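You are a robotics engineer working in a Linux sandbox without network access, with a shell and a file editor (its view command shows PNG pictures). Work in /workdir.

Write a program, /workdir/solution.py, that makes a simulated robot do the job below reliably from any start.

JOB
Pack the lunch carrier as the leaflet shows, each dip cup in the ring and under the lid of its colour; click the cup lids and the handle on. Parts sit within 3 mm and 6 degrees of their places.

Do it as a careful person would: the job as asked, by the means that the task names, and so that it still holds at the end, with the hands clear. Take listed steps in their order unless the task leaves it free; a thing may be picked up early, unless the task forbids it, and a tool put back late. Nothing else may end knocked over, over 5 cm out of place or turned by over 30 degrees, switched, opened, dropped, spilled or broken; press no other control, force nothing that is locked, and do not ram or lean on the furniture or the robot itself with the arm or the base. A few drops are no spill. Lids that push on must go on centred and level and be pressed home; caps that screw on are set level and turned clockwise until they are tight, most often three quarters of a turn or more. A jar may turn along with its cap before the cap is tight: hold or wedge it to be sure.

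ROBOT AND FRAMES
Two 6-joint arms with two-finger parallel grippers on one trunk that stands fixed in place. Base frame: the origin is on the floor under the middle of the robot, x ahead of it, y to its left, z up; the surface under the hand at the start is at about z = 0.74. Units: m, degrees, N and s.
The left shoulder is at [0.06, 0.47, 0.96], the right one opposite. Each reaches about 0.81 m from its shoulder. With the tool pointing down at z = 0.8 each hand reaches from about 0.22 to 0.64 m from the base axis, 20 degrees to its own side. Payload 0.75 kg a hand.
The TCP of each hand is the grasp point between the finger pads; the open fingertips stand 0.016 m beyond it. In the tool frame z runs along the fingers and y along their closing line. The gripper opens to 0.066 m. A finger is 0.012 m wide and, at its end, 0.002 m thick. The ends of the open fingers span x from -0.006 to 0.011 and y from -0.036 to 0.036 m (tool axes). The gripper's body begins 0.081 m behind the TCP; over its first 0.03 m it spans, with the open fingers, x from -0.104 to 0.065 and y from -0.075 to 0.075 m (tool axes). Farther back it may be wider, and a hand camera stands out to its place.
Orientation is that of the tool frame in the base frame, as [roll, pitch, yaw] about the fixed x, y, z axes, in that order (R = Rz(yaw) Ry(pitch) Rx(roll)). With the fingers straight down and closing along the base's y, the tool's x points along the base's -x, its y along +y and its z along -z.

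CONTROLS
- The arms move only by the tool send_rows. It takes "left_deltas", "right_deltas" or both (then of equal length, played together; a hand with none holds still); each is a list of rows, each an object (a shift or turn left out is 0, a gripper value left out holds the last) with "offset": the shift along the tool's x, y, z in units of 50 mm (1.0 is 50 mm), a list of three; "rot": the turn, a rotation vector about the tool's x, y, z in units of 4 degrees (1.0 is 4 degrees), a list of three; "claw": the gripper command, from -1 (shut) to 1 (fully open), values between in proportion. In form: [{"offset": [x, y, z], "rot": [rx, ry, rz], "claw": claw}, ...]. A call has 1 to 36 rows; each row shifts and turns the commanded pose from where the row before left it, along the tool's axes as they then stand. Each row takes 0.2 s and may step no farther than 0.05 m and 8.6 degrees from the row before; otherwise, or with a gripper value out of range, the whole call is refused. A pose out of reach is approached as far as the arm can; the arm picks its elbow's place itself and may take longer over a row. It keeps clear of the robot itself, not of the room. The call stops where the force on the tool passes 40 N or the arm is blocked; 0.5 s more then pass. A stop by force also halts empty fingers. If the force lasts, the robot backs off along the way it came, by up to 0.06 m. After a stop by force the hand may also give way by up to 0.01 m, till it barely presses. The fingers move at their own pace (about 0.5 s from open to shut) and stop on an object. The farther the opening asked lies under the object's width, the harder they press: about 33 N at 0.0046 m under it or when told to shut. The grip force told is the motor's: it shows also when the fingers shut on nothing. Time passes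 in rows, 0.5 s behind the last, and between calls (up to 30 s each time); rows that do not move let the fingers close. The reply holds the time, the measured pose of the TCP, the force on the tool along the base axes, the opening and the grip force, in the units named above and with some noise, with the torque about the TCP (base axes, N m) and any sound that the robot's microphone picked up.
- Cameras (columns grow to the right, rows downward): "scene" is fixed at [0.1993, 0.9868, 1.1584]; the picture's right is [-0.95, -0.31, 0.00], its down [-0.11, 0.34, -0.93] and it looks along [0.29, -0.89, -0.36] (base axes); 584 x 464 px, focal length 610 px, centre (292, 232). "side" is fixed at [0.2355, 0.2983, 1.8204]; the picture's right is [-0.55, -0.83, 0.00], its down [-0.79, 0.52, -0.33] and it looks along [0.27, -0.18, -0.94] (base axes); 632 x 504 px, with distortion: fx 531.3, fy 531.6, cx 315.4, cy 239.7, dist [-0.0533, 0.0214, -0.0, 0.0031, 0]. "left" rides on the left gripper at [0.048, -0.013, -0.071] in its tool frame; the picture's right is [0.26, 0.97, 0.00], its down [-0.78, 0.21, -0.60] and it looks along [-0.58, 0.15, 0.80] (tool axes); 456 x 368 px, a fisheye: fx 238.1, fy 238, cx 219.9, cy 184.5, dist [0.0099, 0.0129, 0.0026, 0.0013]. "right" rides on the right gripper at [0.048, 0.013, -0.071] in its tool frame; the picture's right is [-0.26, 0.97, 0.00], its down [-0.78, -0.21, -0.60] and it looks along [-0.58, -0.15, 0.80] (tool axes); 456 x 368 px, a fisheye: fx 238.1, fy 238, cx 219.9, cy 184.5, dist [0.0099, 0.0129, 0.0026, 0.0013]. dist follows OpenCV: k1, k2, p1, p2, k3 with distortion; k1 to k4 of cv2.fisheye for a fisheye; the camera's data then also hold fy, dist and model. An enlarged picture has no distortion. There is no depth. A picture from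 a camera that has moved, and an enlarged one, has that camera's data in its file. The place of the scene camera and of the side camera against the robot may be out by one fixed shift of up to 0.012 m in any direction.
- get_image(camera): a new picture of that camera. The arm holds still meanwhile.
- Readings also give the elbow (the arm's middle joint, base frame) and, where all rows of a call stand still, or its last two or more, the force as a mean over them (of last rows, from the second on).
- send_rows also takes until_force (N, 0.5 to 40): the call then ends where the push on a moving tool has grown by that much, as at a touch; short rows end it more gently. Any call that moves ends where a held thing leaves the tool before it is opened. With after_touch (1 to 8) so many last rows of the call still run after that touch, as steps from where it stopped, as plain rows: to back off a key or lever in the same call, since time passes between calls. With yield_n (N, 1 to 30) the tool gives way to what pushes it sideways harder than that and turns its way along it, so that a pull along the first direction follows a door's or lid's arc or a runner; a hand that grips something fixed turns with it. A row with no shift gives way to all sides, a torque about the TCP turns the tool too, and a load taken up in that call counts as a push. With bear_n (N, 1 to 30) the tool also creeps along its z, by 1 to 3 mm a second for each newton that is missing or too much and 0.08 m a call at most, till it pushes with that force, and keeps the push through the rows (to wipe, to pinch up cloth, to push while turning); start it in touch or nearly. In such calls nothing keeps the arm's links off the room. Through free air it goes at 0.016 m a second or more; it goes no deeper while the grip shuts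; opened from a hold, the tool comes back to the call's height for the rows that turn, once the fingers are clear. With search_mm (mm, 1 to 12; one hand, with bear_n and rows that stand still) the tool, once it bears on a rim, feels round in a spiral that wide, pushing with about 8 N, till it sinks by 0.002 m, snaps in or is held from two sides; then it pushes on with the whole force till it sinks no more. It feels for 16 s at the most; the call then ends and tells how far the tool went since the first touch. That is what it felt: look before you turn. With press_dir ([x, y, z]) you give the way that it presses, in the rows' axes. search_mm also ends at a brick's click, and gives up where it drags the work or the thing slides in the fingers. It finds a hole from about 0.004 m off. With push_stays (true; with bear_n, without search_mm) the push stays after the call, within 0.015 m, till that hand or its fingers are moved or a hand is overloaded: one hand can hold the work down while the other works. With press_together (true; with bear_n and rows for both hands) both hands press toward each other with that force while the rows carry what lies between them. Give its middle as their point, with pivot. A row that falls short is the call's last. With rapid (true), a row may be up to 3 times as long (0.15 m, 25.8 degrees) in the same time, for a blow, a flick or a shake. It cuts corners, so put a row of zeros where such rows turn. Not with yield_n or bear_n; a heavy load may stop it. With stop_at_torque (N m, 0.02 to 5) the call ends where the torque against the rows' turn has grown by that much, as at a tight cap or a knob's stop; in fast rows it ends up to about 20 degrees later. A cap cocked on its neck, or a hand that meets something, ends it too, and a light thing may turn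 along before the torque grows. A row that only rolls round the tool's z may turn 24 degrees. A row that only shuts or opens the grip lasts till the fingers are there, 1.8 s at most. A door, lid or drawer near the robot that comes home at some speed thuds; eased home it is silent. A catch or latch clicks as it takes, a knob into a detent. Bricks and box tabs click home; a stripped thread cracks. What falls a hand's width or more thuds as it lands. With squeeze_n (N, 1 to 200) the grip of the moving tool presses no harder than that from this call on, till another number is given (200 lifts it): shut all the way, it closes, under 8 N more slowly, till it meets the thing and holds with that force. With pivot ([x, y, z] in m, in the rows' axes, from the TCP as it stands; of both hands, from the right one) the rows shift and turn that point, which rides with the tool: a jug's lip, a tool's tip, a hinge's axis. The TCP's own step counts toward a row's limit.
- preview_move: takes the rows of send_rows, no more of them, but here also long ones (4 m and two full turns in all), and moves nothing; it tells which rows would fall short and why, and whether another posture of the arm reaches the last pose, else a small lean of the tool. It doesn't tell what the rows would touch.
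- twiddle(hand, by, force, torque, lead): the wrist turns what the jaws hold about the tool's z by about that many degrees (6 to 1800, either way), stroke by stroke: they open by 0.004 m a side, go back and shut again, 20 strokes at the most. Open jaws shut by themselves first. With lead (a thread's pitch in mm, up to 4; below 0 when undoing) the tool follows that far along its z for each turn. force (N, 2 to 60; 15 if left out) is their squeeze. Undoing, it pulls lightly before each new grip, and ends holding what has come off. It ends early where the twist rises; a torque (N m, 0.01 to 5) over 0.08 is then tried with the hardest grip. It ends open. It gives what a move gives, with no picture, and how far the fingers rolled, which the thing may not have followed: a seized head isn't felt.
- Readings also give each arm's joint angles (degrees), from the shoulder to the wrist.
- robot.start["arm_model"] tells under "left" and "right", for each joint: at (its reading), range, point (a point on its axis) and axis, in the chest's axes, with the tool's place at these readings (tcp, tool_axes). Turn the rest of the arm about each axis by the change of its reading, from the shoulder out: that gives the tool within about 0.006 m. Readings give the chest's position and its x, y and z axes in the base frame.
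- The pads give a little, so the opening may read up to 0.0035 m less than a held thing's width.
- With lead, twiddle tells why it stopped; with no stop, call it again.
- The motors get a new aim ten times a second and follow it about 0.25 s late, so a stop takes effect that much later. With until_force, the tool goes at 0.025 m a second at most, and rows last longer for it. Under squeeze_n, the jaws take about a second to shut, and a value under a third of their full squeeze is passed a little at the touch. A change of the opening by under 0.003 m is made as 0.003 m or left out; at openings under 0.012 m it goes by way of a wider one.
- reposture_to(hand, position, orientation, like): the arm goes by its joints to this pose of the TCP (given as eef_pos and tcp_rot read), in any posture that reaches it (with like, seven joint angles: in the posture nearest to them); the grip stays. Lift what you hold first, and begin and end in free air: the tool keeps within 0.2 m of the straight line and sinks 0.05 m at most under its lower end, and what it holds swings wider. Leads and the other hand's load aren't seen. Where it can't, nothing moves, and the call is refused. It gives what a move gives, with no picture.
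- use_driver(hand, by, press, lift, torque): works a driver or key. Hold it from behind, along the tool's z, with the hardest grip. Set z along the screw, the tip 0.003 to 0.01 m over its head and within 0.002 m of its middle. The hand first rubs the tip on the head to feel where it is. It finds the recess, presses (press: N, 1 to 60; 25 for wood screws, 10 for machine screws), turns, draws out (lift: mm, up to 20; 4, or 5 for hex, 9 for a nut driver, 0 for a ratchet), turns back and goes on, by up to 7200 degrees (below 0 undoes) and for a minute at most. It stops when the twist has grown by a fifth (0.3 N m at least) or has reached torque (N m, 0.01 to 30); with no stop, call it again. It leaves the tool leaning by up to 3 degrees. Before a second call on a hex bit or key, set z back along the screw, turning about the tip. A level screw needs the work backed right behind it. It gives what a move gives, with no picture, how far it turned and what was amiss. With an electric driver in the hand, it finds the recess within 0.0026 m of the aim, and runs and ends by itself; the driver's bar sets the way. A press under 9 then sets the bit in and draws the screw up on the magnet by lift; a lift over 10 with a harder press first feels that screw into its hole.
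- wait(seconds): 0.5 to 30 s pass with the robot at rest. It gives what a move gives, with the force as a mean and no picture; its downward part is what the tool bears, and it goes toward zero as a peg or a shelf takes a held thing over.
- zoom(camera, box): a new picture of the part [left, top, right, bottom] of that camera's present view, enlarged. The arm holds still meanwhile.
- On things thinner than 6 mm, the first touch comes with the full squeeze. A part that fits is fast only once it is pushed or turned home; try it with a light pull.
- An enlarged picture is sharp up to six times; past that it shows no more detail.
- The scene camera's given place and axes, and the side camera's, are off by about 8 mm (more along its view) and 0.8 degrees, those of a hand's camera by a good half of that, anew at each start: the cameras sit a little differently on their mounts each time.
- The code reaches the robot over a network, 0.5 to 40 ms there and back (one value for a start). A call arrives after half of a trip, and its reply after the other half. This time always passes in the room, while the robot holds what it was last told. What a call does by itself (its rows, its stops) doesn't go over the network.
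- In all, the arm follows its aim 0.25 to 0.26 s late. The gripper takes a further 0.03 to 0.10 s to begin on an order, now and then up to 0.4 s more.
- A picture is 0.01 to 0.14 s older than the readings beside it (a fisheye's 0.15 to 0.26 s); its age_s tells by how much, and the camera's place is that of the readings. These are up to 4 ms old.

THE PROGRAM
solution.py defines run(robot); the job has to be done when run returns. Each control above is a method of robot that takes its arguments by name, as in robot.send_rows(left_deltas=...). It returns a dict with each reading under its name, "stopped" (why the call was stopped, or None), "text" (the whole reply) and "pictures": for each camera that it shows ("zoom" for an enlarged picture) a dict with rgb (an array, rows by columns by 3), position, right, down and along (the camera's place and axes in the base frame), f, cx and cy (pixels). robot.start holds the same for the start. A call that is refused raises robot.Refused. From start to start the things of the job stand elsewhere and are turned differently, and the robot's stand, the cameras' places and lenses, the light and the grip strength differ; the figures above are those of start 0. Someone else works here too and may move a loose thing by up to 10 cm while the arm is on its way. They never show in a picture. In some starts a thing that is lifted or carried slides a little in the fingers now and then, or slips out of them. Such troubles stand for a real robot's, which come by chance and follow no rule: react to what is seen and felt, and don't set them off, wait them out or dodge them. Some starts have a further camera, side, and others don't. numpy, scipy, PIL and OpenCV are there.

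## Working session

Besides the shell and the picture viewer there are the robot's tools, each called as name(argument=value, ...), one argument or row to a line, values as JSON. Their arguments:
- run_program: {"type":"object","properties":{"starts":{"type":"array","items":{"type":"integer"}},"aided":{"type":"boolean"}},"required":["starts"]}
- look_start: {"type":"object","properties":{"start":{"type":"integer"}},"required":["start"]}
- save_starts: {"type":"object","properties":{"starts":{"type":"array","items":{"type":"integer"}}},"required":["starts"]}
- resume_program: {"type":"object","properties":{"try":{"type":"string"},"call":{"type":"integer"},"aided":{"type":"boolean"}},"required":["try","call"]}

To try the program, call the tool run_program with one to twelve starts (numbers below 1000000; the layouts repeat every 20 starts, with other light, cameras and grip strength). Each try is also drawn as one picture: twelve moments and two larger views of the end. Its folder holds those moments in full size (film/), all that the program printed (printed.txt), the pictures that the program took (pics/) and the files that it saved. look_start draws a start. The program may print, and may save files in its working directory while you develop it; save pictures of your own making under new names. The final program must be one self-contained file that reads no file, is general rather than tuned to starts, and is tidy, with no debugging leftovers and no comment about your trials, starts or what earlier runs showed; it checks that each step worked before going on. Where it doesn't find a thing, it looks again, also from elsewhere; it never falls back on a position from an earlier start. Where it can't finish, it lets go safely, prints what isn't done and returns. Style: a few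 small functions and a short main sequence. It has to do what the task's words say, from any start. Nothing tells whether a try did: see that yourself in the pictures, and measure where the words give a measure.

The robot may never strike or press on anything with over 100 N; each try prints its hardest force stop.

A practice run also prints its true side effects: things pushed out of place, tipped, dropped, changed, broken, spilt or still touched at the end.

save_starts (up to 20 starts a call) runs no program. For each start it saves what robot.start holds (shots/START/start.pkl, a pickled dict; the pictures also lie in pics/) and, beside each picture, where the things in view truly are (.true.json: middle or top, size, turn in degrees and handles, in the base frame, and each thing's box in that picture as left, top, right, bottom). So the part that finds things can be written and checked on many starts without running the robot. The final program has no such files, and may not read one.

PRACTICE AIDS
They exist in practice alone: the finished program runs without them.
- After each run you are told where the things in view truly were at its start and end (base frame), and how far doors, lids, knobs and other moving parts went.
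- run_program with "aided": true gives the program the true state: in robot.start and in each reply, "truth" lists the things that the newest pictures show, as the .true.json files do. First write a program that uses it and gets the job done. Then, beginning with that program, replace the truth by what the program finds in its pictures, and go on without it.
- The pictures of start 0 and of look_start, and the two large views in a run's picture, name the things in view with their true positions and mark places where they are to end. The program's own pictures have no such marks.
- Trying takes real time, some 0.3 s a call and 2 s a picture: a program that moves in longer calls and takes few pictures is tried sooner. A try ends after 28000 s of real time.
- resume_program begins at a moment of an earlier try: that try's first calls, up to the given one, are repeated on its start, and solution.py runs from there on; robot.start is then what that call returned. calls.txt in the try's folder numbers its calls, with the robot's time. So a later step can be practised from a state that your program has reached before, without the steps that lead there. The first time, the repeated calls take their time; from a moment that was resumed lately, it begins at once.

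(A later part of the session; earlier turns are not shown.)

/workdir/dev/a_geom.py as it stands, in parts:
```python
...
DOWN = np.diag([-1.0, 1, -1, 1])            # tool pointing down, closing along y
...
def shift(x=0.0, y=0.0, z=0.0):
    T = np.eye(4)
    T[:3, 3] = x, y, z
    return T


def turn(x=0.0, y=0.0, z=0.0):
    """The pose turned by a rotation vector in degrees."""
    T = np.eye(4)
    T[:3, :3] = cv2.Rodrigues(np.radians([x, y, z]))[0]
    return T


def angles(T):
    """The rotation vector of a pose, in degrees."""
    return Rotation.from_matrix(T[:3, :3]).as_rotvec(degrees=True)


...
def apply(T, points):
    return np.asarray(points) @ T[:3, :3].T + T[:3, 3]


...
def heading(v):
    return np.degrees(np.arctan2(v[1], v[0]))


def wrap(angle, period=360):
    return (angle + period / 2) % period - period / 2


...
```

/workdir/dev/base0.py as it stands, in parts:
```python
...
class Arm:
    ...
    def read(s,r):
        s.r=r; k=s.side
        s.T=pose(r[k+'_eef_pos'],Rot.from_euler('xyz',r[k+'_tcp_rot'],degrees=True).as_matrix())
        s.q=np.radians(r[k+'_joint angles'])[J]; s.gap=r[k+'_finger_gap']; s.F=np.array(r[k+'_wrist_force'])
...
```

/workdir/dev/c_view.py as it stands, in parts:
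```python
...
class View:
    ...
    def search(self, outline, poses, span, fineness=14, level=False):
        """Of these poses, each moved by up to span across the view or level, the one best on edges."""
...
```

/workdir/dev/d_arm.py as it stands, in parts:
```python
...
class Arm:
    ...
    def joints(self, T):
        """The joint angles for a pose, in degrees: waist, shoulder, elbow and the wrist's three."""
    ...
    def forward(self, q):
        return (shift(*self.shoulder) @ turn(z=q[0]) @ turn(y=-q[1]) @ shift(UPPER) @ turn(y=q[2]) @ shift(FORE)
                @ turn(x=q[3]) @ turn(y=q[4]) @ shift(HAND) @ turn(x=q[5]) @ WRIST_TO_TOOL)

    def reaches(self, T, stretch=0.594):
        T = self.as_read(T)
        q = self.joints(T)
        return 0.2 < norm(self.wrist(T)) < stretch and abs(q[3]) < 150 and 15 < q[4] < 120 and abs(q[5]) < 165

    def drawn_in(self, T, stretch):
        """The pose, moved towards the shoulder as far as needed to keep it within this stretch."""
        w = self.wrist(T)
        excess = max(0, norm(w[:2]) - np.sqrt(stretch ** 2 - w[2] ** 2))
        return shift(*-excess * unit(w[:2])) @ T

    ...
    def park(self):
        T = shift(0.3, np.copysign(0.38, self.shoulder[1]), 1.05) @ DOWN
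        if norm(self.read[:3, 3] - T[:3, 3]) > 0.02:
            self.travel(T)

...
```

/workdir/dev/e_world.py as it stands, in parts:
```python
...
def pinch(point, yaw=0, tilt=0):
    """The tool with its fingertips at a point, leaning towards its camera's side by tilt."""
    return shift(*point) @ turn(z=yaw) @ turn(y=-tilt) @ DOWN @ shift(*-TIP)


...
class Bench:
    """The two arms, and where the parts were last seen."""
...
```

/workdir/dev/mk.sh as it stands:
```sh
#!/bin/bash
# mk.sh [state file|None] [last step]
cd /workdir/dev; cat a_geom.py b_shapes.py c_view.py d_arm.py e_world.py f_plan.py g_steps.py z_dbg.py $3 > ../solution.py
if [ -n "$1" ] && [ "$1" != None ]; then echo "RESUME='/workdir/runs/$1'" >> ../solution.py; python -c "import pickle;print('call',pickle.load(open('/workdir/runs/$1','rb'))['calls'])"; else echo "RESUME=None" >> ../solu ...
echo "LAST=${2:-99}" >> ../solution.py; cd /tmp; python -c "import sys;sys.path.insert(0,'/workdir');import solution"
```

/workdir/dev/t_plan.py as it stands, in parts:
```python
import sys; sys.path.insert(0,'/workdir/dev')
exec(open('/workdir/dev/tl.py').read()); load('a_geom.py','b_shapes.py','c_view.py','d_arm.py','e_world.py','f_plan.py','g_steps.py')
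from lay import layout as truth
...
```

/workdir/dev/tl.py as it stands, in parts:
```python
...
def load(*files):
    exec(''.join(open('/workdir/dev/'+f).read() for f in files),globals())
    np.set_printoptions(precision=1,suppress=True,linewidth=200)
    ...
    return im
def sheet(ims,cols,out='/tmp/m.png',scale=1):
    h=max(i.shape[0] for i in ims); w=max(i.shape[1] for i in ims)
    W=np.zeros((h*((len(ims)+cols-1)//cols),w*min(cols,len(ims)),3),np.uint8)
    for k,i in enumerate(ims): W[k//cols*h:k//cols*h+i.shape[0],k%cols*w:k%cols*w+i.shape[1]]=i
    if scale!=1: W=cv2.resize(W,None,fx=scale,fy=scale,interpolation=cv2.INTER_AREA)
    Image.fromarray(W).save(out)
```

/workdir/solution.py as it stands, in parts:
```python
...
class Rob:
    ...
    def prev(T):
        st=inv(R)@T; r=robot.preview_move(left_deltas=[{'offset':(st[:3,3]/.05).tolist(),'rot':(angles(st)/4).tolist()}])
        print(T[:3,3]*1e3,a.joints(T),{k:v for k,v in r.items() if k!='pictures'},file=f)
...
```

```bash
cd /workdir/runs; cut -c1-420 022_start1/log.txt; ls 020_start1/film | head -20
```

```text
t: 190.0
left_eef_pos: [0.2267, 0.0771, 0.8261]
left_tcp_rot: [178.4, 22.9, 132.8]
left_wrist_force: [-0.3, -2.6, 5.0]
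left_ft_torque: [0.29, 0.04, 0.09]
left_finger_gap: 0.0659
left_gripper_force: 0.0
left_joint angles: [72.1, 18.0, 0.0, 118.2, -25.9, 25.7, 46.8]
left_elbow: [0.1063, 0.3278, 1.2271]
left hand out of reach, approached as far as the arm can: row 7 (row 7: the arm would meet the robot's body; short by 0.008 m and 0.0 degrees)
right_eef_pos: [0.2971, -0.3764, 1.0609]
right_tcp_rot: [176.2, 0.9, -178.4]
right_wrist_force: [5.0, 2.3, -0.2]
right_ft_torque: [0.05, -0.29, -0.02]
right_finger_gap: 0.0472
right_gripper_force: 0.1
right_joint angles: [18.9, -21.1, 0.0, 111.3, 3.4, 87.8, 17.1]
right_elbow: [0.0111, -0.4868, 1.261]
left joints allow a turn about the tool's z of: [0.0, -70.0]
chest position: [0.0001, 0.0001, 0.9599]
chest axes: [[1.0, 0.0, 0.0], [0.0, 1.0, 0.0], [0.0, 0.0, 1.0]]
[226.7  77.1 776.1] [-72.1  53.2 107.8  36.5  18.5 -58.4] {'stopped': None, 'text': "left hand would fall short: row 1 (row 1: the arm would meet the robot's body; short by 0.05 m and 0.0 degrees; no clear posture reaches the last pose from here; it does with the tool turned by [2.0, 29.0, -8.0] degrees about the base axes)", 'left hand would fall short': "row 1 (row 1: the arm would meet the robot's body; short by 0
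[226.7  77.1 806.1] [-72.1  57.9 107.5  29.4  22.7 -50.7] {'stopped': None, 'text': "left hand would fall short: row 1 (row 1: the arm would meet the robot's body; short by 0.02 m and 0.0 degrees; no clear posture reaches the last pose from here; it does with the tool turned by [-19.0, 20.0, -12.0] degrees about the base axes)", 'left hand would fall short': "row 1 (row 1: the arm would meet the robot's body; short b
[276.7  77.1 766.1] [-64.8  49.5 103.4  30.   16.8 -45.3] {'stopped': None, 'text': "left hand would fall short: row 1 (row 1: the arm would meet the robot's body; short by 0.057 m and 0.0 degrees; another posture of the arm reaches the last pose)", 'left hand would fall short': "row 1 (row 1: the arm would meet the robot's body; short by 0.057 m and 0.0 degrees; another posture of the arm reaches the last pose)", 't
[226.7 127.1 766.1] [-69.2  56.5 118.5  54.2  12.2 -74.1] {'stopped': None, 'text': "left hand would fall short: row 1 (row 1: the arm would meet the robot's body; short by 0.078 m and 0.0 degrees; no clear posture reaches the last pose from here; it does with the tool turned by [2.0, 29.0, -8.0] degrees about the base axes)", 'left hand would fall short': "row 1 (row 1: the arm would meet the robot's body; short by 
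[196.7  77.1 766.1] [-76.8  52.5 109.7  43.7  18.2 -70. ] {'stopped': None, 'text': "left hand would fall short: row 1 (row 1: the arm would meet the robot's body; short by 0.067 m and 0.0 degrees; no clear posture reaches the last pose from here)", 'left hand would fall short': "row 1 (row 1: the arm would meet the robot's body; short by 0.067 m and 0.0 degrees; no clear posture reaches the last pose from here)", 't
[250.   53.6 758. ] [-65.5  40.2  81.9  -0.   48.3  24.5] {'stopped': None, 'text': "left hand would fall short: row 1 (row 1: the arm would meet the robot's body; short by 0.075 m and 47.0 degrees; no clear posture reaches the last pose from here; it does with the tool turned by [0.0, 15.0, 0.0] degrees about the base axes)", 'left hand would fall short': "row 1 (row 1: the arm would meet the robot's body; short by 
[252.4  54.6 758. ] [-65.1  40.2  81.8  -0.   48.4 -20.1] {'stopped': None, 'text': "left hand would fall short: row 1 (row 1: the arm would meet the robot's body; short by 0.074 m and 22.0 degrees; another posture of the arm reaches the last pose)", 'left hand would fall short': "row 1 (row 1: the arm would meet the robot's body; short by 0.074 m and 22.0 degrees; another posture of the arm reaches the last pose)", 
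[253.4  57.  758. ] [-64.9  40.4  82.3   0.   48.1 -64.9] {'stopped': None, 'text': 'every row is in reach', 'every row is in reach': '', 'truth': [{'name': 'carrier frame', 'centre': [0.486, 0.112, 0.824], 'size': [0.17, 0.132, 0.168], 'yaw': -5.0, 'tilt': 0, 'foot_top_z': [0.74, 0.908]}, {'name': 'blue rice tin', 'centre': [0.35, 0.43, 0.769], 'size': [0.171, 0.128, 0.05], 'yaw': -90.0, 'tilt': 0, 'foot_top_z': [0.
[250.   57.  758.4] [-62.9  45.1  92.9 -10.3  31.8  35.4] {'stopped': None, 'text': "left hand would fall short: row 1 (row 1: the arm would meet the robot's body; short by 0.074 m and 44.0 degrees; no clear posture reaches the last pose from here; it does with the tool turned by [0.0, 15.0, -3.0] degrees about the base axes)", 'left hand would fall short': "row 1 (row 1: the arm would meet the robot's body; short by
[250.   57.  758.4] [-67.3  45.2  93.3   8.8  31.1 -29.4] {'stopped': None, 'text': "left hand would fall short: row 1 (row 1: the arm would meet the robot's body; short by 0.073 m and 11.0 degrees; no clear posture reaches the last pose from here; it does with the tool turned by [-10.0, 10.0, -3.0] degrees about the base axes)", 'left hand would fall short': "row 1 (row 1: the arm would meet the robot's body; short 
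[250.   57.  758.4] [-70.2  42.3  87.2  16.9  42.3 -82.5] {'stopped': None, 'text': "left hand would fall short: row 1 (row 1: the arm would meet the robot's body; short by 0.065 m and 42.0 degrees; no clear posture reaches the last pose from here; it does with the tool turned by [-10.0, 11.0, -2.0] degrees about the base axes)", 'left hand would fall short': "row 1 (row 1: the arm would meet the robot's body; short 
[250.   60.4 758. ] [-59.9  47.6 102.4 -40.4  18.3  66.8] {'stopped': None, 'text': "left hand would fall short: row 1 (row 1: the arm would meet the robot's body; short by 0.073 m and 43.0 degrees; no clear posture reaches the last pose from here; it does with the tool turned by [0.0, 14.0, -6.0] degrees about the base axes)", 'left hand would fall short': "row 1 (row 1: the arm would meet the robot's body; short by
[247.6  59.4 758. ] [-69.8  47.9 103.1  37.9  16.1 -59.7] {'stopped': None, 'text': "left hand would fall short: row 1 (row 1: the arm would meet the robot's body; short by 0.073 m and 2.0 degrees; no clear posture reaches the last pose from here; it does with the tool turned by [1.0, 14.0, -4.0] degrees about the base axes)", 'left hand would fall short': "row 1 (row 1: the arm would meet the robot's body; short by 
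[246.6  57.  758. ] [ -75.7   42.1   90.5   36.5   41.4 -103.5] {'stopped': None, 'text': "left hand would fall short: row 1 (row 1: the arm would meet the robot's body; short by 0.072 m and 46.0 degrees; no clear posture reaches the last pose from here; it does with the tool turned by [-20.0, 21.0, -9.0] degrees about the base axes)", 'left hand would fall short': "row 1 (row 1: the arm would meet the robot's body; 
[250.   63.7 756.9] [ -56.7   47.3  109.9 -100.9   19.2  129.6] {'stopped': None, 'text': "left hand would fall short: row 1 (row 1: the arm would meet the robot's body; short by 0.073 m and 45.0 degrees; no clear posture reaches the last pose from here; it does with the tool turned by [0.0, 12.0, -9.0] degrees about the base axes)", 'left hand would fall short': "row 1 (row 1: the arm would meet the robot's body; sh
[245.3  61.7 756.9] [ -72.6   47.8  111.   110.2   16.8 -133.9] {'stopped': None, 'text': "left hand would fall short: row 1 (row 1: the arm would meet the robot's body; short by 0.073 m and 14.0 degrees; no clear posture reaches the last pose from here; it does with the tool turned by [3.0, 27.0, -13.0] degrees about the base axes)", 'left hand would fall short': "row 1 (row 1: the arm would meet the robot's body; s
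[243.3  57.  756.9] [ -80.9   39.9   92.2   54.    45.9 -122.6] {'stopped': None, 'text': "left hand would fall short: row 1 (row 1: the arm would meet the robot's body; short by 0.073 m and 47.0 degrees; no clear posture reaches the last pose from here)", 'left hand would fall short': "row 1 (row 1: the arm would meet the robot's body; short by 0.073 m and 47.0 degrees; no clear posture reaches the last pose from he
00_0s.png
01_10s.png
02_26s.png
03_41s.png
04_66s.png
05_78s.png
06_97s.png
07_109s.png
08_123s.png
09_155s.png
10_184s.png
11_198s.png
```

```bash
cd /workdir/dev; cat > x_prev.py <<'E'

def run(robot):
    b=Bench(robot); out=[]; rng=np.random.default_rng(0)
    for a in b.arms: a.park()
    for a,n in (b.left,900),(b.right,400):
        R=a.command; k=0
        while k<n:
            s=np.sign(a.shoulder[1])
            p=(rng.uniform(.22,.42) if k%3 else rng.uniform(.3,.62),s*rng.uniform(-.15,.62),rng.choice([.742,.742,.78,.86,.92]))
            T=pinch(p,rng.uniform(-180,180),rng.choice([0,12,24,36,45]))
            if k%8==7: T=shift(*p)@turn(z=rng.uniform(-180,180))@turn(x=rng.choice([-90,90,45,-45]))@DOWN@shift(z=rng.uniform(-.02,0)) ; T[2,3]=rng.choice([.76,.93,.97])
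            if not a.reaches(T) or not a.reaches(shift(z=.05)@T): continue
            k+=1; U=a.drawn_in(shift(z=1.02-T[2,3])@T,.585)
            poses=[]
            a0=a.read; spin=wrap(2*heading(Rotation.from_matrix((U@inv(a0))[:3,:3]).as_quat()[:1:-1]))
            path=min((a.path(U,s_,.1) for s_ in (spin,spin-np.copysign(360,spin))),key=lambda q:abs(np.diff(q,axis=0)).max(0).sum()*9+len(q))
            idx=np.unique(np.linspace(0,len(path)-1,6).round().astype(int))[1:]
            poses=[a.forward(q) for q in path[idx]]+[T]; last=R; rows=[]
            for P in poses:
                st=inv(last)@P; last=P; rows.append({'offset':(st[:3,3]/.05).tolist(),'rot':(angles(st)/4).tolist()})
            try: r=robot.preview_move(**{a.side+'_deltas':rows})['text']
            except robot.Refused as e: r='refused '+str(e)
            out.append((a.side,T,a.joints(T),len(rows),r))
    pickle.dump(out,open('prev.pkl','wb'))
E
./mk.sh None 9 x_prev.py
```

```text
(no output)
```

run_program(
  starts=[1],
  aided=true,
)

```text
start 1: the program ran to its end; ended at 41 s after 1303 calls; force stops 0; side effects: none; picture: runs/023_start1/film.png
truly, at the start (base frame, m): carrier frame middle [0.486, 0.112, 0.824], turned -5.0 degrees; blue rice tin middle [0.35, 0.43, 0.769], turned -90.0 degrees; red adobo tin middle [0.51, 0.43, 0.769], turned -90.0 degrees; yellow dip tin middle [0.333, -0.108, 0.769], turned -84.0 degrees; red dip cup middle [0.572, 0.309, 0.757], turned 117.0 degrees; yellow dip cup middle [0.322, 0.306, 0.757], turned -108.0 degrees; green dip cup middle [0.465, 0.285, 0.757], turned -90.0 degrees; carrier lid middle [0.508, -0.125, 0.759], turned 83.0 degrees; red cup lid middle [0.397, 0.285, 0.749], turned -90.0 degrees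; yellow cup lid middle [0.426, -0.373, 0.745], turned -71.0 degrees; green cup lid middle [0.543, -0.248, 0.749], turned -170.0 degrees; carrier handle middle [0.339, -0.294, 0.755], turned 118.0 degrees; carrier lid tray middle [0.43, -0.19, 0.748], turned -90.0 degrees; rice and adobo tray middle [0.43, 0.38, 0.746], turned -90.0 degrees
truly, at the end (base frame, m): carrier frame middle [0.486, 0.112, 0.824], turned -5.0 degrees; blue rice tin middle [0.35, 0.43, 0.769], turned -90.0 degrees; red adobo tin middle [0.51, 0.43, 0.769], turned -90.0 degrees; yellow dip tin middle [0.333, -0.108, 0.769], turned -84.0 degrees; red dip cup middle [0.572, 0.309, 0.757], turned 117.0 degrees; yellow dip cup middle [0.322, 0.306, 0.757], turned -108.0 degrees; green dip cup middle [0.465, 0.285, 0.757], turned -90.0 degrees; carrier lid middle [0.508, -0.125, 0.759], turned 83.0 degrees; red cup lid middle [0.397, 0.285, 0.749], turned -90.0 degrees; yellow cup lid middle [0.426, -0.373, 0.745], turned -71.0 degrees; green cup lid middle [0.543, -0.248, 0.749], turned -170.0 degrees; carrier handle middle [0.339, -0.294, 0.755], turned 118.0 degrees; rice and adobo tray middle [0.43, 0.38, 0.746], turned -90.0 degrees; carrier lid tray middle [0.43, -0.19, 0.748], turned -90.0 degrees
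```

```bash
cd /workdir/dev; cat > /tmp/p1.py <<'E'
exec(open('/workdir/dev/tl.py').read()); load('a_geom.py','b_shapes.py','c_view.py','d_arm.py','e_world.py','f_plan.py')
import re,collections
O=pickle.load(open('/workdir/runs/023_start1/prev.pkl','rb'))
print(collections.Counter(re.sub(r'[-\d.]+','#',o[4])[:110] for o in O).most_common(8))
B=np.array([[x,y,z] for x in(-.104,.065) for y in (-.04,.04) for z in (-.081,-.15)]+[[0,y,z] for y in(-.075,.075) for z in(-.081,-.11)]+[[0,0,-.2],[0,0,0]])
rows=[]
for side,T,q,n,r in O:
    P=apply(T,B); i=P[:,0].argmin(); s=1 if side=='left' else -1
    rows.append((P[i,0],s*P[i,1],P[i,2],i,'short' in r, f'row {n} (' in r or f'row {n}:' in r,q[4],q[3],q[5],T[2,3],s,T[0,3],s*T[1,3]))
R=np.array(rows,float); print(R[:,4].sum(),R[:,5].sum())
import matplotlib; matplotlib.use('Agg'); import matplotlib.pyplot as plt
fig,ax=plt.subplots(2,2,figsize=(14,11)); c=np.where(R[:,4],np.where(R[:,5],'r','orange'),'g')
ax[0,0].scatter(R[:,1],R[:,0],c=c,s=9); ax[0,0].set_title('y vs min x'); ax[0,1].scatter(R[:,2],R[:,0],c=c,s=9); ax[0,1].set_title('z vs min x'); ax[1,0].scatter(R[:,6],R[:,0],c=c,s=9); ax[1,0].set_title('q5'); ax[1,1].scatter(R[:,12],R[:,11],c=c,s=9);ax[1,1].set_title('tcp')
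plt.tight_layout(); plt.savefig('/tmp/m.png',dpi=90)
E
python /tmp/p1.py
```

```text
[('every row is in reach', 1212), ("left hand would fall short: row # (row #: the arm would meet the robot's body; short by # m and # degrees; no ", 32), ('left hand would fall short: row # (row #: joint # at its end (# is at the shoulder); short by # m and # degree', 15), ("right hand would fall short: row # (row #: the arm would meet the robot's body; short by # m and # degrees; no", 13), ('left hand would fall short: row #, #, # (row #: joint # at its end (# is at the shoulder); short by # m and # ', 5), ('left hand would fall short: row #, # (row #: joint # at its end (# is at the shoulder); short by # m and # deg', 5), ('left hand would fall short: row #, #, #, # (row #: joint # at its end (# is at the shoulder); short by # m and', 5), ('right hand would fall short: row # (row #: joint # at its end (# is at the shoulder); short by # m and # degre', 3)]
88.0 48.0Traceback (most recent call last):
  File "/tmp/p1.py", line 11, in <module>
    import matplotlib; matplotlib.use('Agg'); import matplotlib.pyplot as plt
    ^^^^^^^^^^^^^^^^^
ModuleNotFoundError: No module named 'matplotlib'
```

View /tmp/m.png

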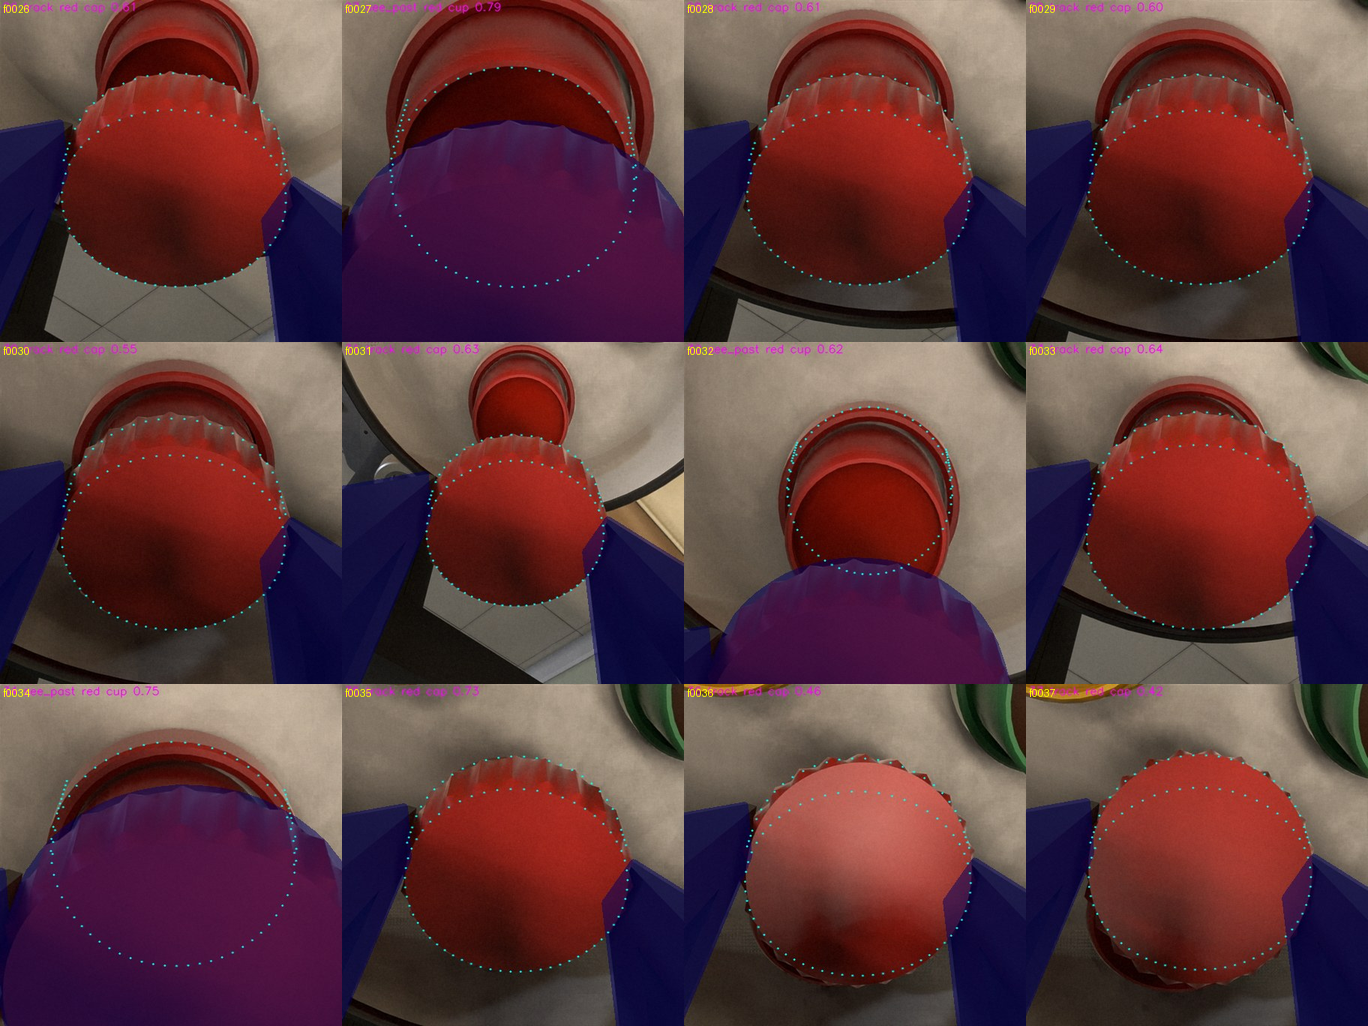

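```bash
cd /workdir/dev; cat > /tmp/p1.py <<'E'
exec(open('/workdir/dev/tl.py').read()); load('a_geom.py','b_shapes.py','c_view.py','d_arm.py','e_world.py','f_plan.py')
import re,collections
O=pickle.load(open('/workdir/runs/023_start1/prev.pkl','rb'))
B=np.array([[x,y,z] for x in(-.104,.065) for y in (-.04,.04) for z in (-.081,-.15)]+[[0,y,z] for y in(-.075,.075) for z in(-.081,-.11)]+[[0,0,-.2],[0,0,0]])
L=[]
for side,T,q,n,r in O:
    P=apply(T,B); i=P[:,0].argmin(); s=1 if side=='left' else -1
    m=re.search(r'row ([\d, ]+) \(row \d+: (.*?); short by ([\d.]+)',r)
    L.append((P[i,0],side[0],(P[i]*1e3).round(),i,q.round(),n,m and (m[1],m[2][:25],m[3])))
L.sort(key=lambda l:l[0])
for l in L:
    if l[-1] and 'body' in l[-1][1] or (l[0]<.15 and abs(l[2][1])<250): print(*l[1:])
print()
for l in [l for l in L if l[-1] and 'body' not in l[-1][1]][:14]: print(*l[1:])
E
python /tmp/p1.py | head -120
```

```text
r [ 57.  40. 760.] 12 [ 90.   4.  51. -95.  85.  47.] 6 ('6', 'the arm would meet the ro', '0.143')
l [ 61. -38. 994.] 7 [ -87.   36.   49.   41.   97. -116.] 6 None
r [ 65.  69. 838.] 3 [ 80.  30.  74. -79.  18.   8.] 6 ('6', 'the arm would meet the ro', '0.082')
l [  66.  234. 1048.] 1 [-66. 110. 137.  43.  28.  30.] 6 None
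r [ 70. 119. 854.] 7 [ 87.  21.  47. -52.  58.  97.] 6 ('6', 'the arm would meet the ro', '0.023')
l [ 73.   2. 958.] 7 [ -85.   41.   65.   38.   72. -106.] 6 None
r [ 73. -64. 930.] 12 [  88.   43.   96. -108.   77.   55.] 6 None
l [  77.  192. 1018.] 5 [-78.  89. 123.  45.  46. -90.] 6 None
l [ 80.  26. 878.] 7 [ -85.   36.   74.   43.   60. -114.] 6 ('6', 'the arm would meet the ro', '0.011')
l [ 84. 124. 816.] 5 [ -82.   46.  117.   89.   42. -152.] 6 ('6', 'the arm would meet the ro', '0.064')
l [ 87.  56. 878.] 5 [ -82.   50.  103.   55.   45. -123.] 6 ('6', 'the arm would meet the ro', '0.01')
l [ 92. 198. 869.] 7 [ -75.   55.  119.   43.   36. -132.] 6 ('6', 'the arm would meet the ro', '0.052')
r [ 95. -13. 934.] 7 [ 81.  51.  88. -62.  39.  98.] 6 None
l [ 96. 241. 840.] 7 [ -74.   54.  127.   61.   41. -155.] 6 ('6', 'the arm would meet the ro', '0.053')
l [ 98. 154. 869.] 5 [-73.  54. 116.  61.  16. -95.] 6 ('6', 'the arm would meet the ro', '0.058')
r [ 98. -66. 934.] 7 [ 81.  60. 104. -62.  50. 116.] 6 None
r [101. -10. 934.] 5 [ 82.  40.  69. -44.  80. 120.] 6 None
r [102.  43. 840.] 5 [ 83.  19.  46. -40.  66. 104.] 6 ('6', 'the arm would meet the ro', '0.046')
l [103. -19. 840.] 5 [-80.  33.  78.  55.  36. -98.] 6 ('6', 'the arm would meet the ro', '0.045')
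r [107.   3. 840.] 5 [ 79.  31.  73. -26.  76. 146.] 6 ('6', 'the arm would meet the ro', '0.071')
l [108. -44. 869.] 7 [ -79.   24.   52.   25.   69. -113.] 6 ('6', 'the arm would meet the ro', '0.038')
r [111.  42. 854.] 5 [ 82.  22.  51. -42.  83. 124.] 6 None
l [ 111.  157. 1047.] 5 [-71.  77. 105.  13.  41. -30.] 6 None
r [ 112. -151.  930.] 12 [  81.   51.  115.  -81.   94. -116.] 6 ('3, 4', 'joint 5 at its end (1 is ', '0.018')
l [112. -30. 994.] 7 [ -82.   37.   49.   43.   91. -110.] 6 None
r [ 113.  -67. 1048.] 1 [  74.   49.   65.  -35.  103. -142.] 6 None
l [ 115.   68. 1047.] 7 [ -76.   59.   79.   25.   74. -104.] 6 None
r [117. -51. 994.] 7 [ 77.  59.  88. -33.  20.  42.] 6 None
l [117. -21. 816.] 7 [ -79.   24.   62.   32.   86. -144.] 6 ('6', 'the arm would meet the ro', '0.059')
r [118.  21. 869.] 5 [ 78.  28.  61. -26.  65. 116.] 6 ('6', 'the arm would meet the ro', '0.024')
l [119.  62. 840.] 7 [ -77.   37.   86.   38.   62. -136.] 6 ('6', 'the arm would meet the ro', '0.021')
l [120. 128. 907.] 7 [ -73.   54.  103.   31.   50. -123.] 6 None
l [120. -47. 994.] 7 [ -80.   33.   44.   40.  101. -116.] 6 None
l [ 121.   46. 1017.] 0 [-68.  56.  70.  -0.  75.  93.] 6 None
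l [122. -26. 840.] 5 [ -79.   34.   79.   50.   49. -114.] 6 ('6', 'the arm would meet the ro', '0.043')
l [123. -37. 907.] 5 [-77.  31.  58.  14.  41. -31.] 6 ('6', 'the arm would meet the ro', '0.02')
l [128. -36. 930.] 5 [-75.  38.  70.  13.  54. -70.] 6 None
l [128.  53. 987.] 5 [-74.  54.  84.  14.  39. -32.] 6 None
l [129.   8. 878.] 7 [ -79.   33.   67.   41.   63. -112.] 6 None
l [ 129.   80. 1047.] 7 [ -73.   63.   85.   23.   78. -118.] 6 None
l [ 130.   18. 1047.] 7 [ -76.   49.   63.   24.   79. -101.] 6 None
r [ 130. -221.  892.] 7 [ 59.  64. 133. -35.  18.  93.] 4 ('4', 'the arm would meet the ro', '0.019')
l [ 132.  122. 1017.] 0 [-60.  78. 103.  -0.  66.  68.] 6 None
l [132. 203. 890.] 5 [-76.  48. 107.  60. 107. -64.] 6 None
r [133.  31. 958.] 5 [ 77.  39.  61. -24.  95. 140.] 6 None
l [133.  43. 897.] 2 [-67.  35.  64.  -6.  72. 154.] 6 None
l [135. -57. 892.] 5 [-75.  32.  67.  14.  53. -82.] 6 ('6', 'the arm would meet the ro', '0.01')
r [ 136. -235. 1070.] 5 [ 58.  89. 116. -13.  66. 103.] 6 None
r [ 138. -153.  839.] 2 [ 56.  59. 121.   0.  28. -63.] 6 ('6', 'the arm would meet the ro', '0.052')
r [ 138. -222. 1047.] 7 [ 62.  85. 115.  -7.  37.  16.] 6 None
l [ 139.  121. 1070.] 5 [-68.  70.  93.   7.  57. -31.] 6 None
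l [139. 202. 976.] 9 [-57.  85. 129. -10.  23.  17.] 6 None
l [139. 121. 838.] 1 [-70.  50. 128. 106.  40. -73.] 6 ('6', 'the arm would meet the ro', '0.059')
l [139.  98. 934.] 7 [ -75.   53.   93.   45.   73. -129.] 6 None
r [141. -57. 816.] 7 [ 74.  39.  97. -94.  31. 132.] 6 None
l [143.  31. 871.] 11 [ -76.   24.   53.   24.   99. -150.] 6 ('5, 6', 'joint 5 at its end (1 is ', '0.005')
r [144.  24. 840.] 5 [ 77.  23.  55. -39.  69. 116.] 6 None
r [146. -99. 934.] 7 [ 71.  60. 105. -77.  24. 101.] 6 None
l [146. 158. 854.] 7 [ -69.   50.  110.   39.   66. -153.] 6 None
l [147. 120. 839.] 0 [-63.  45.  91.   0.  44. 110.] 6 None
r [ 147.  -94. 1017.] 8 [ 67.  64.  83.  -0.  71. 150.] 6 None
l [147.  39. 957.] 2 [-69.  41.  57.  -0.  74. 162.] 6 None
l [148. -56. 813.] 8 [-70.  30.  76. -85.  16. 101.] 6 ('6', 'the arm would meet the ro', '0.069')
r [ 148.  -92. 1018.] 5 [ 72.  61.  87. -35.  79. 119.] 6 None
l [149. 148. 897.] 0 [-58.  51.  94. -14.  53. 125.] 6 None
l [150.  41. 987.] 5 [-72.  50.  77.  10.  40. -22.] 6 None
l [150. 174. 892.] 7 [ -63.   54.  111.   21.   35. -109.] 6 None

l [ 48. 447. 800.] 1 [-78.   9. 133.  61.  72.  61.] 6 ('5, 6', 'the arm would meet the ro', '0.007')
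r [ 57.  40. 760.] 12 [ 90.   4.  51. -95.  85.  47.] 6 ('6', 'the arm would meet the ro', '0.143')
r [ 65.  69. 838.] 3 [ 80.  30.  74. -79.  18.   8.] 6 ('6', 'the arm would meet the ro', '0.082')
r [ 70. 119. 854.] 7 [ 87.  21.  47. -52.  58.  97.] 6 ('6', 'the arm would meet the ro', '0.023')
l [ 80.  26. 878.] 7 [ -85.   36.   74.   43.   60. -114.] 6 ('6', 'the arm would meet the ro', '0.011')
l [ 84. 124. 816.] 5 [ -82.   46.  117.   89.   42. -152.] 6 ('6', 'the arm would meet the ro', '0.064')
l [ 87.  56. 878.] 5 [ -82.   50.  103.   55.   45. -123.] 6 ('6', 'the arm would meet the ro', '0.01')
l [ 87. 326. 760.] 12 [-79.  11. 132.  81.  85.  60.] 6 ('6', 'the arm would meet the ro', '0.26')
l [ 91. 261. 838.] 3 [-63.  49. 123.  38.  57. 104.] 6 ('6', 'the arm would meet the ro', '0.055')
l [ 92. 198. 869.] 7 [ -75.   55.  119.   43.   36. -132.] 6 ('6', 'the arm would meet the ro', '0.052')
l [ 96. 241. 840.] 7 [ -74.   54.  127.   61.   41. -155.] 6 ('6', 'the arm would meet the ro', '0.053')
l [ 98. 154. 869.] 5 [-73.  54. 116.  61.  16. -95.] 6 ('6', 'the arm would meet the ro', '0.058')
r [102.  43. 840.] 5 [ 83.  19.  46. -40.  66. 104.] 6 ('6', 'the arm would meet the ro', '0.046')
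l [103. -19. 840.] 5 [-80.  33.  78.  55.  36. -98.] 6 ('6', 'the arm would meet the ro', '0.045')
```

```bash
cd /workdir/dev; cat >> /tmp/p1.py <<'E'
print('=====')
for l in L:
    if l[-1] and 'body' in l[-1][1] and l[0]>=.14: print(*l[1:])
print('-----')
for l in [l for l in L if l[-1] and 'body' not in l[-1][1]]: print(*l[1:])
E
python /tmp/p1.py | sed -n '/=====/,$p'
```

```text
=====
-----
l [ 48. 447. 800.] 1 [-78.   9. 133.  61.  72.  61.] 6 ('5, 6', 'the arm would meet the ro', '0.007')
r [ 57.  40. 760.] 12 [ 90.   4.  51. -95.  85.  47.] 6 ('6', 'the arm would meet the ro', '0.143')
r [ 65.  69. 838.] 3 [ 80.  30.  74. -79.  18.   8.] 6 ('6', 'the arm would meet the ro', '0.082')
r [ 70. 119. 854.] 7 [ 87.  21.  47. -52.  58.  97.] 6 ('6', 'the arm would meet the ro', '0.023')
l [ 80.  26. 878.] 7 [ -85.   36.   74.   43.   60. -114.] 6 ('6', 'the arm would meet the ro', '0.011')
l [ 84. 124. 816.] 5 [ -82.   46.  117.   89.   42. -152.] 6 ('6', 'the arm would meet the ro', '0.064')
l [ 87.  56. 878.] 5 [ -82.   50.  103.   55.   45. -123.] 6 ('6', 'the arm would meet the ro', '0.01')
l [ 87. 326. 760.] 12 [-79.  11. 132.  81.  85.  60.] 6 ('6', 'the arm would meet the ro', '0.26')
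l [ 91. 261. 838.] 3 [-63.  49. 123.  38.  57. 104.] 6 ('6', 'the arm would meet the ro', '0.055')
l [ 92. 198. 869.] 7 [ -75.   55.  119.   43.   36. -132.] 6 ('6', 'the arm would meet the ro', '0.052')
l [ 96. 241. 840.] 7 [ -74.   54.  127.   61.   41. -155.] 6 ('6', 'the arm would meet the ro', '0.053')
l [ 98. 154. 869.] 5 [-73.  54. 116.  61.  16. -95.] 6 ('6', 'the arm would meet the ro', '0.058')
r [102.  43. 840.] 5 [ 83.  19.  46. -40.  66. 104.] 6 ('6', 'the arm would meet the ro', '0.046')
l [103. -19. 840.] 5 [-80.  33.  78.  55.  36. -98.] 6 ('6', 'the arm would meet the ro', '0.045')
r [ 105. -696.  840.] 7 [ -68.   55.  131.   44.   45. -164.] 6 ('6', 'the arm would meet the ro', '0.081')
r [107.   3. 840.] 5 [ 79.  31.  73. -26.  76. 146.] 6 ('6', 'the arm would meet the ro', '0.071')
l [108. -44. 869.] 7 [ -79.   24.   52.   25.   69. -113.] 6 ('6', 'the arm would meet the ro', '0.038')
r [ 112. -151.  930.] 12 [  81.   51.  115.  -81.   94. -116.] 6 ('3, 4', 'joint 5 at its end (1 is ', '0.018')
l [117. -21. 816.] 7 [ -79.   24.   62.   32.   86. -144.] 6 ('6', 'the arm would meet the ro', '0.059')
r [118.  21. 869.] 5 [ 78.  28.  61. -26.  65. 116.] 6 ('6', 'the arm would meet the ro', '0.024')
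l [119.  62. 840.] 7 [ -77.   37.   86.   38.   62. -136.] 6 ('6', 'the arm would meet the ro', '0.021')
l [121. 323. 839.] 0 [-34.  68. 141.  -0.  17. 108.] 6 ('6', 'the arm would meet the ro', '0.033')
l [122. -26. 840.] 5 [ -79.   34.   79.   50.   49. -114.] 6 ('6', 'the arm would meet the ro', '0.043')
l [123. -37. 907.] 5 [-77.  31.  58.  14.  41. -31.] 6 ('6', 'the arm would meet the ro', '0.02')
l [128. 299. 760.] 12 [-68.  15. 127. 110.  98.  70.] 6 ('6', 'the arm would meet the ro', '0.108')
r [ 130. -221.  892.] 7 [ 59.  64. 133. -35.  18.  93.] 4 ('4', 'the arm would meet the ro', '0.019')
l [131. 343. 760.] 12 [ -61.   11.  132.  127.  110. -114.] 6 ('6', 'the arm would meet the ro', '0.109')
l [ 133.  286. 1010.] 1 [-62.  60. 118.  58. 108. 117.] 6 ('3, 4', 'joint 5 at its end (1 is ', '0.002')
l [135. -57. 892.] 5 [-75.  32.  67.  14.  53. -82.] 6 ('6', 'the arm would meet the ro', '0.01')
r [ 138. -153.  839.] 2 [ 56.  59. 121.   0.  28. -63.] 6 ('6', 'the arm would meet the ro', '0.052')
l [139. 121. 838.] 1 [-70.  50. 128. 106.  40. -73.] 6 ('6', 'the arm would meet the ro', '0.059')
l [143.  31. 871.] 11 [ -76.   24.   53.   24.   99. -150.] 6 ('5, 6', 'joint 5 at its end (1 is ', '0.005')
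l [148. -56. 813.] 8 [-70.  30.  76. -85.  16. 101.] 6 ('6', 'the arm would meet the ro', '0.069')
l [148. 280. 839.] 10 [ -48.   65.  132.   -0.   22. -144.] 6 ('6', 'the arm would meet the ro', '0.059')
l [152. 120. 877.] 8 [-64.  56. 102.  -0.  44.  20.] 6 ('6', 'the arm would meet the ro', '0.011')
l [152. 430. 839.] 0 [-18.  68. 139.  -0.  18. 154.] 6 ('6', 'the arm would meet the ro', '0.01')
r [ 154. -272.  839.] 6 [ 54.  61. 125.  -0.  26.   0.] 6 ('6', 'the arm would meet the ro', '0.048')
r [154. -48. 870.] 10 [ 66.  49.  93.  25.  26. -48.] 6 ('6', 'the arm would meet the ro', '0.014')
l [155. 254. 720.] 5 [-60.  19. 104.  35.  94. -87.] 6 ('6', 'the arm would meet the ro', '0.096')
l [155.  87. 813.] 8 [ -60.   43.  106. -115.   28.  146.] 6 ('6', 'the arm would meet the ro', '0.066')
l [156.  30. 760.] 12 [-78.  11.  71.  86.  92. -60.] 6 ('6', 'the arm would meet the ro', '0.1')
r [156.  43. 896.] 9 [ 73.  19.  35.  -8.  97. 161.] 6 ('6', 'the arm would meet the ro', '0.007')
r [ 158. -113.  866.] 11 [ 63.  51. 105.   9.  25. -27.] 6 ('6', 'the arm would meet the ro', '0.04')
l [158. -22. 822.] 8 [-67.  33.  76. -52.  25.  79.] 6 ('6', 'the arm would meet the ro', '0.055')
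l [159. 190. 870.] 8 [-54.  62. 119. -48.  24.  91.] 6 ('6', 'the arm would meet the ro', '0.007')
l [161. 543. 866.] 9 [ 37.  67. 141. -32.  22. 134.] 6 ('6', 'the arm would meet the ro', '0.04')
l [168.  99. 833.] 9 [ -60.   44.  110. -144.   24.  161.] 6 ('6', 'the arm would meet the ro', '0.032')
l [168.  20. 822.] 8 [-64.  39.  89. -68.  19.  92.] 6 ('6', 'the arm would meet the ro', '0.019')
l [170. -61. 822.] 8 [-68.  27.  63. -42.  29.  66.] 6 ('6', 'the arm would meet the ro', '0.018')
l [174. 365. 866.] 11 [ -38.   65.  135.   25.   27. -137.] 6 ('6', 'the arm would meet the ro', '0.004')
l [176. 191. 970.] 1 [-69.  42.  93.  72. 104. 127.] 6 ('3, 4, 5, 6', 'joint 5 at its end (1 is ', '0.024')
r [178. -77. 930.] 12 [  73.   43.   95.  -98.   84. -128.] 6 ('3, 4, 5, 6', 'joint 5 at its end (1 is ', '0.056')
l [193.  46. 760.] 12 [-73.  12.  73. 110.  79. 117.] 6 ('3, 4, 5, 6', 'joint 5 at its end (1 is ', '0.078')
l [ 193.  120. 1010.] 1 [-69.  37.  72.  75. 110. 142.] 6 ('3, 4, 5, 6', 'joint 5 at its end (1 is ', '0.036')
l [202. 122. 846.] 6 [-61.  27.  69.   8.  93. -82.] 6 ('5', 'joint 5 at its end (1 is ', '0.007')
r [ 209. -358.  720.] 1 [ 50.  19. 109. -86.  90. -90.] 6 ('3, 4', 'joint 5 at its end (1 is ', '0.009')
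l [223. 244. 800.] 0 [-44.  14.  78.  26. 113. 101.] 6 ('3, 4, 5, 6', 'joint 5 at its end (1 is ', '0.001')
l [231.  58. 846.] 6 [-65.  12.  36.  15. 109. -70.] 6 ('5, 6', 'joint 5 at its end (1 is ', '0.028')
l [243. 344. 760.] 13 [-34.  14.  79.  -1. 115.  90.] 6 ('4, 5, 6', 'joint 5 at its end (1 is ', '0.01')
l [244. 445. 838.] 1 [  15.   51.  131. -121.   39. -102.] 6 ('6', 'joint 6 at its end (1 is ', '0.217')
l [244. 251. 970.] 13 [ -18.   53.  103.  -56.  115. -121.] 6 ('3, 4', 'joint 5 at its end (1 is ', '0.004')
l [254. 421. 720.] 0 [ -7.  18.  96. -51.  98. -99.] 6 ('4', 'joint 5 at its end (1 is ', '0.022')
l [258. 452. 930.] 0 [   3.   55.  109.  -57.  112. -120.] 6 ('4', 'joint 5 at its end (1 is ', '0.013')
l [ 259.   71. 1005.] 2 [-48.  32.  53. -24. 107. 148.] 6 ('5', 'joint 5 at its end (1 is ', '0.005')
l [266. 178. 930.] 12 [-55.  48. 107. 128.  70. 114.] 6 ('3, 4, 5', 'joint 5 at its end (1 is ', '0.059')
r [270. -44. 860.] 8 [ 58.  22.  45. -10. 102. 164.] 6 ('5', 'joint 5 at its end (1 is ', '0.01')
l [274. 519. 890.] 0 [  17.   46.  103.  -52.  112. -116.] 6 ('3, 4, 5', 'joint 5 at its end (1 is ', '0.003')
r [ 293. -171.  720.] 1 [  56.    7.   58.  -79.   98. -128.] 6 ('3, 4, 5, 6', 'joint 5 at its end (1 is ', '0.046')
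l [296. 196. 846.] 0 [-38.  28.  71.  10.  91. 100.] 6 ('5', 'joint 5 at its end (1 is ', '0.004')
r [ 306. -398.  890.] 0 [  21.   42.   94.  -55.  114. -121.] 6 ('3, 4, 5, 6', 'joint 5 at its end (1 is ', '0.012')
l [306.  18. 970.] 12 [-61.  33.  64. 120.  50. 138.] 6 ('4, 5, 6', "the arm can't take that p", '0.086')
l [331. 107. 925.] 2 [-38.  21.  49. -22. 102. 152.] 6 ('5', 'joint 5 at its end (1 is ', '0.009')
l [336. 202. 760.] 13 [ -19.   10.   69.  -60.  107. -117.] 6 ('3, 4, 5, 6', 'joint 5 at its end (1 is ', '0.027')
l [341.  63. 887.] 0 [-41.   6.  25. -39.  95. 123.] 6 ('6', 'joint 2 at its end (1 is ', '0.011')
r [348.  -8. 970.] 0 [ 42.  16.  39.  99.  68. 156.] 6 ('4', "the arm can't take that p", '0.064')
l [349. 185. 922.] 2 [ -46.   21.   42.   10.  103. -164.] 6 ('5', 'joint 5 at its end (1 is ', '0.01')
r [ 351. -287. 1010.] 0 [ 17.  41.  81.  82. 100. 139.] 6 ('3, 4, 5', 'joint 5 at its end (1 is ', '0.038')
r [ 353. -136.  851.] 8 [ 44.  22.  49. -17. 104. 159.] 6 ('5', 'joint 5 at its end (1 is ', '0.013')
l [355. 418. 970.] 12 [-10.  61. 121. 140.  66. 109.] 6 ('3', 'joint 5 at its end (1 is ', '0.048')
l [356. 352. 720.] 0 [  -9.   11.   71.  -71.  101. -118.] 6 ('3, 4, 5', 'joint 5 at its end (1 is ', '0.028')
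l [377. 220. 887.] 2 [-24.  23.  60. -16.  95. 162.] 6 ('5', 'joint 5 at its end (1 is ', '0.005')
l [378. 527. 838.] 1 [  16.   37.   91.  -68.   48. -140.] 6 ('5', 'joint 6 at its end (1 is ', '0.008')
l [404. 197. 890.] 1 [ -24.   37.   82. -130.   58. -123.] 6 ('3', 'joint 5 at its end (1 is ', '0.093')
l [421. 588. 720.] 1 [  26.    8.   62.  -91.   89. -126.] 6 ('3, 4, 5', 'joint 5 at its end (1 is ', '0.067')
r [ 448. -337. 1002.] 2 [  16.   27.   38.   14.  112. -157.] 6 ('5', 'joint 5 at its end (1 is ', '0.005')
l [476. 549. 887.] 0 [ 14.   8.  29. -18. 111. 157.] 6 ('5, 6', 'joint 5 at its end (1 is ', '0.014')
l [476. 421. 887.] 0 [  0.  12.  37. -23. 104. 150.] 6 ('5', 'joint 5 at its end (1 is ', '0.007')
l [481. 420. 887.] 2 [ -16.   13.   39.   27.  101. -145.] 6 ('5', 'joint 5 at its end (1 is ', '0.003')
```

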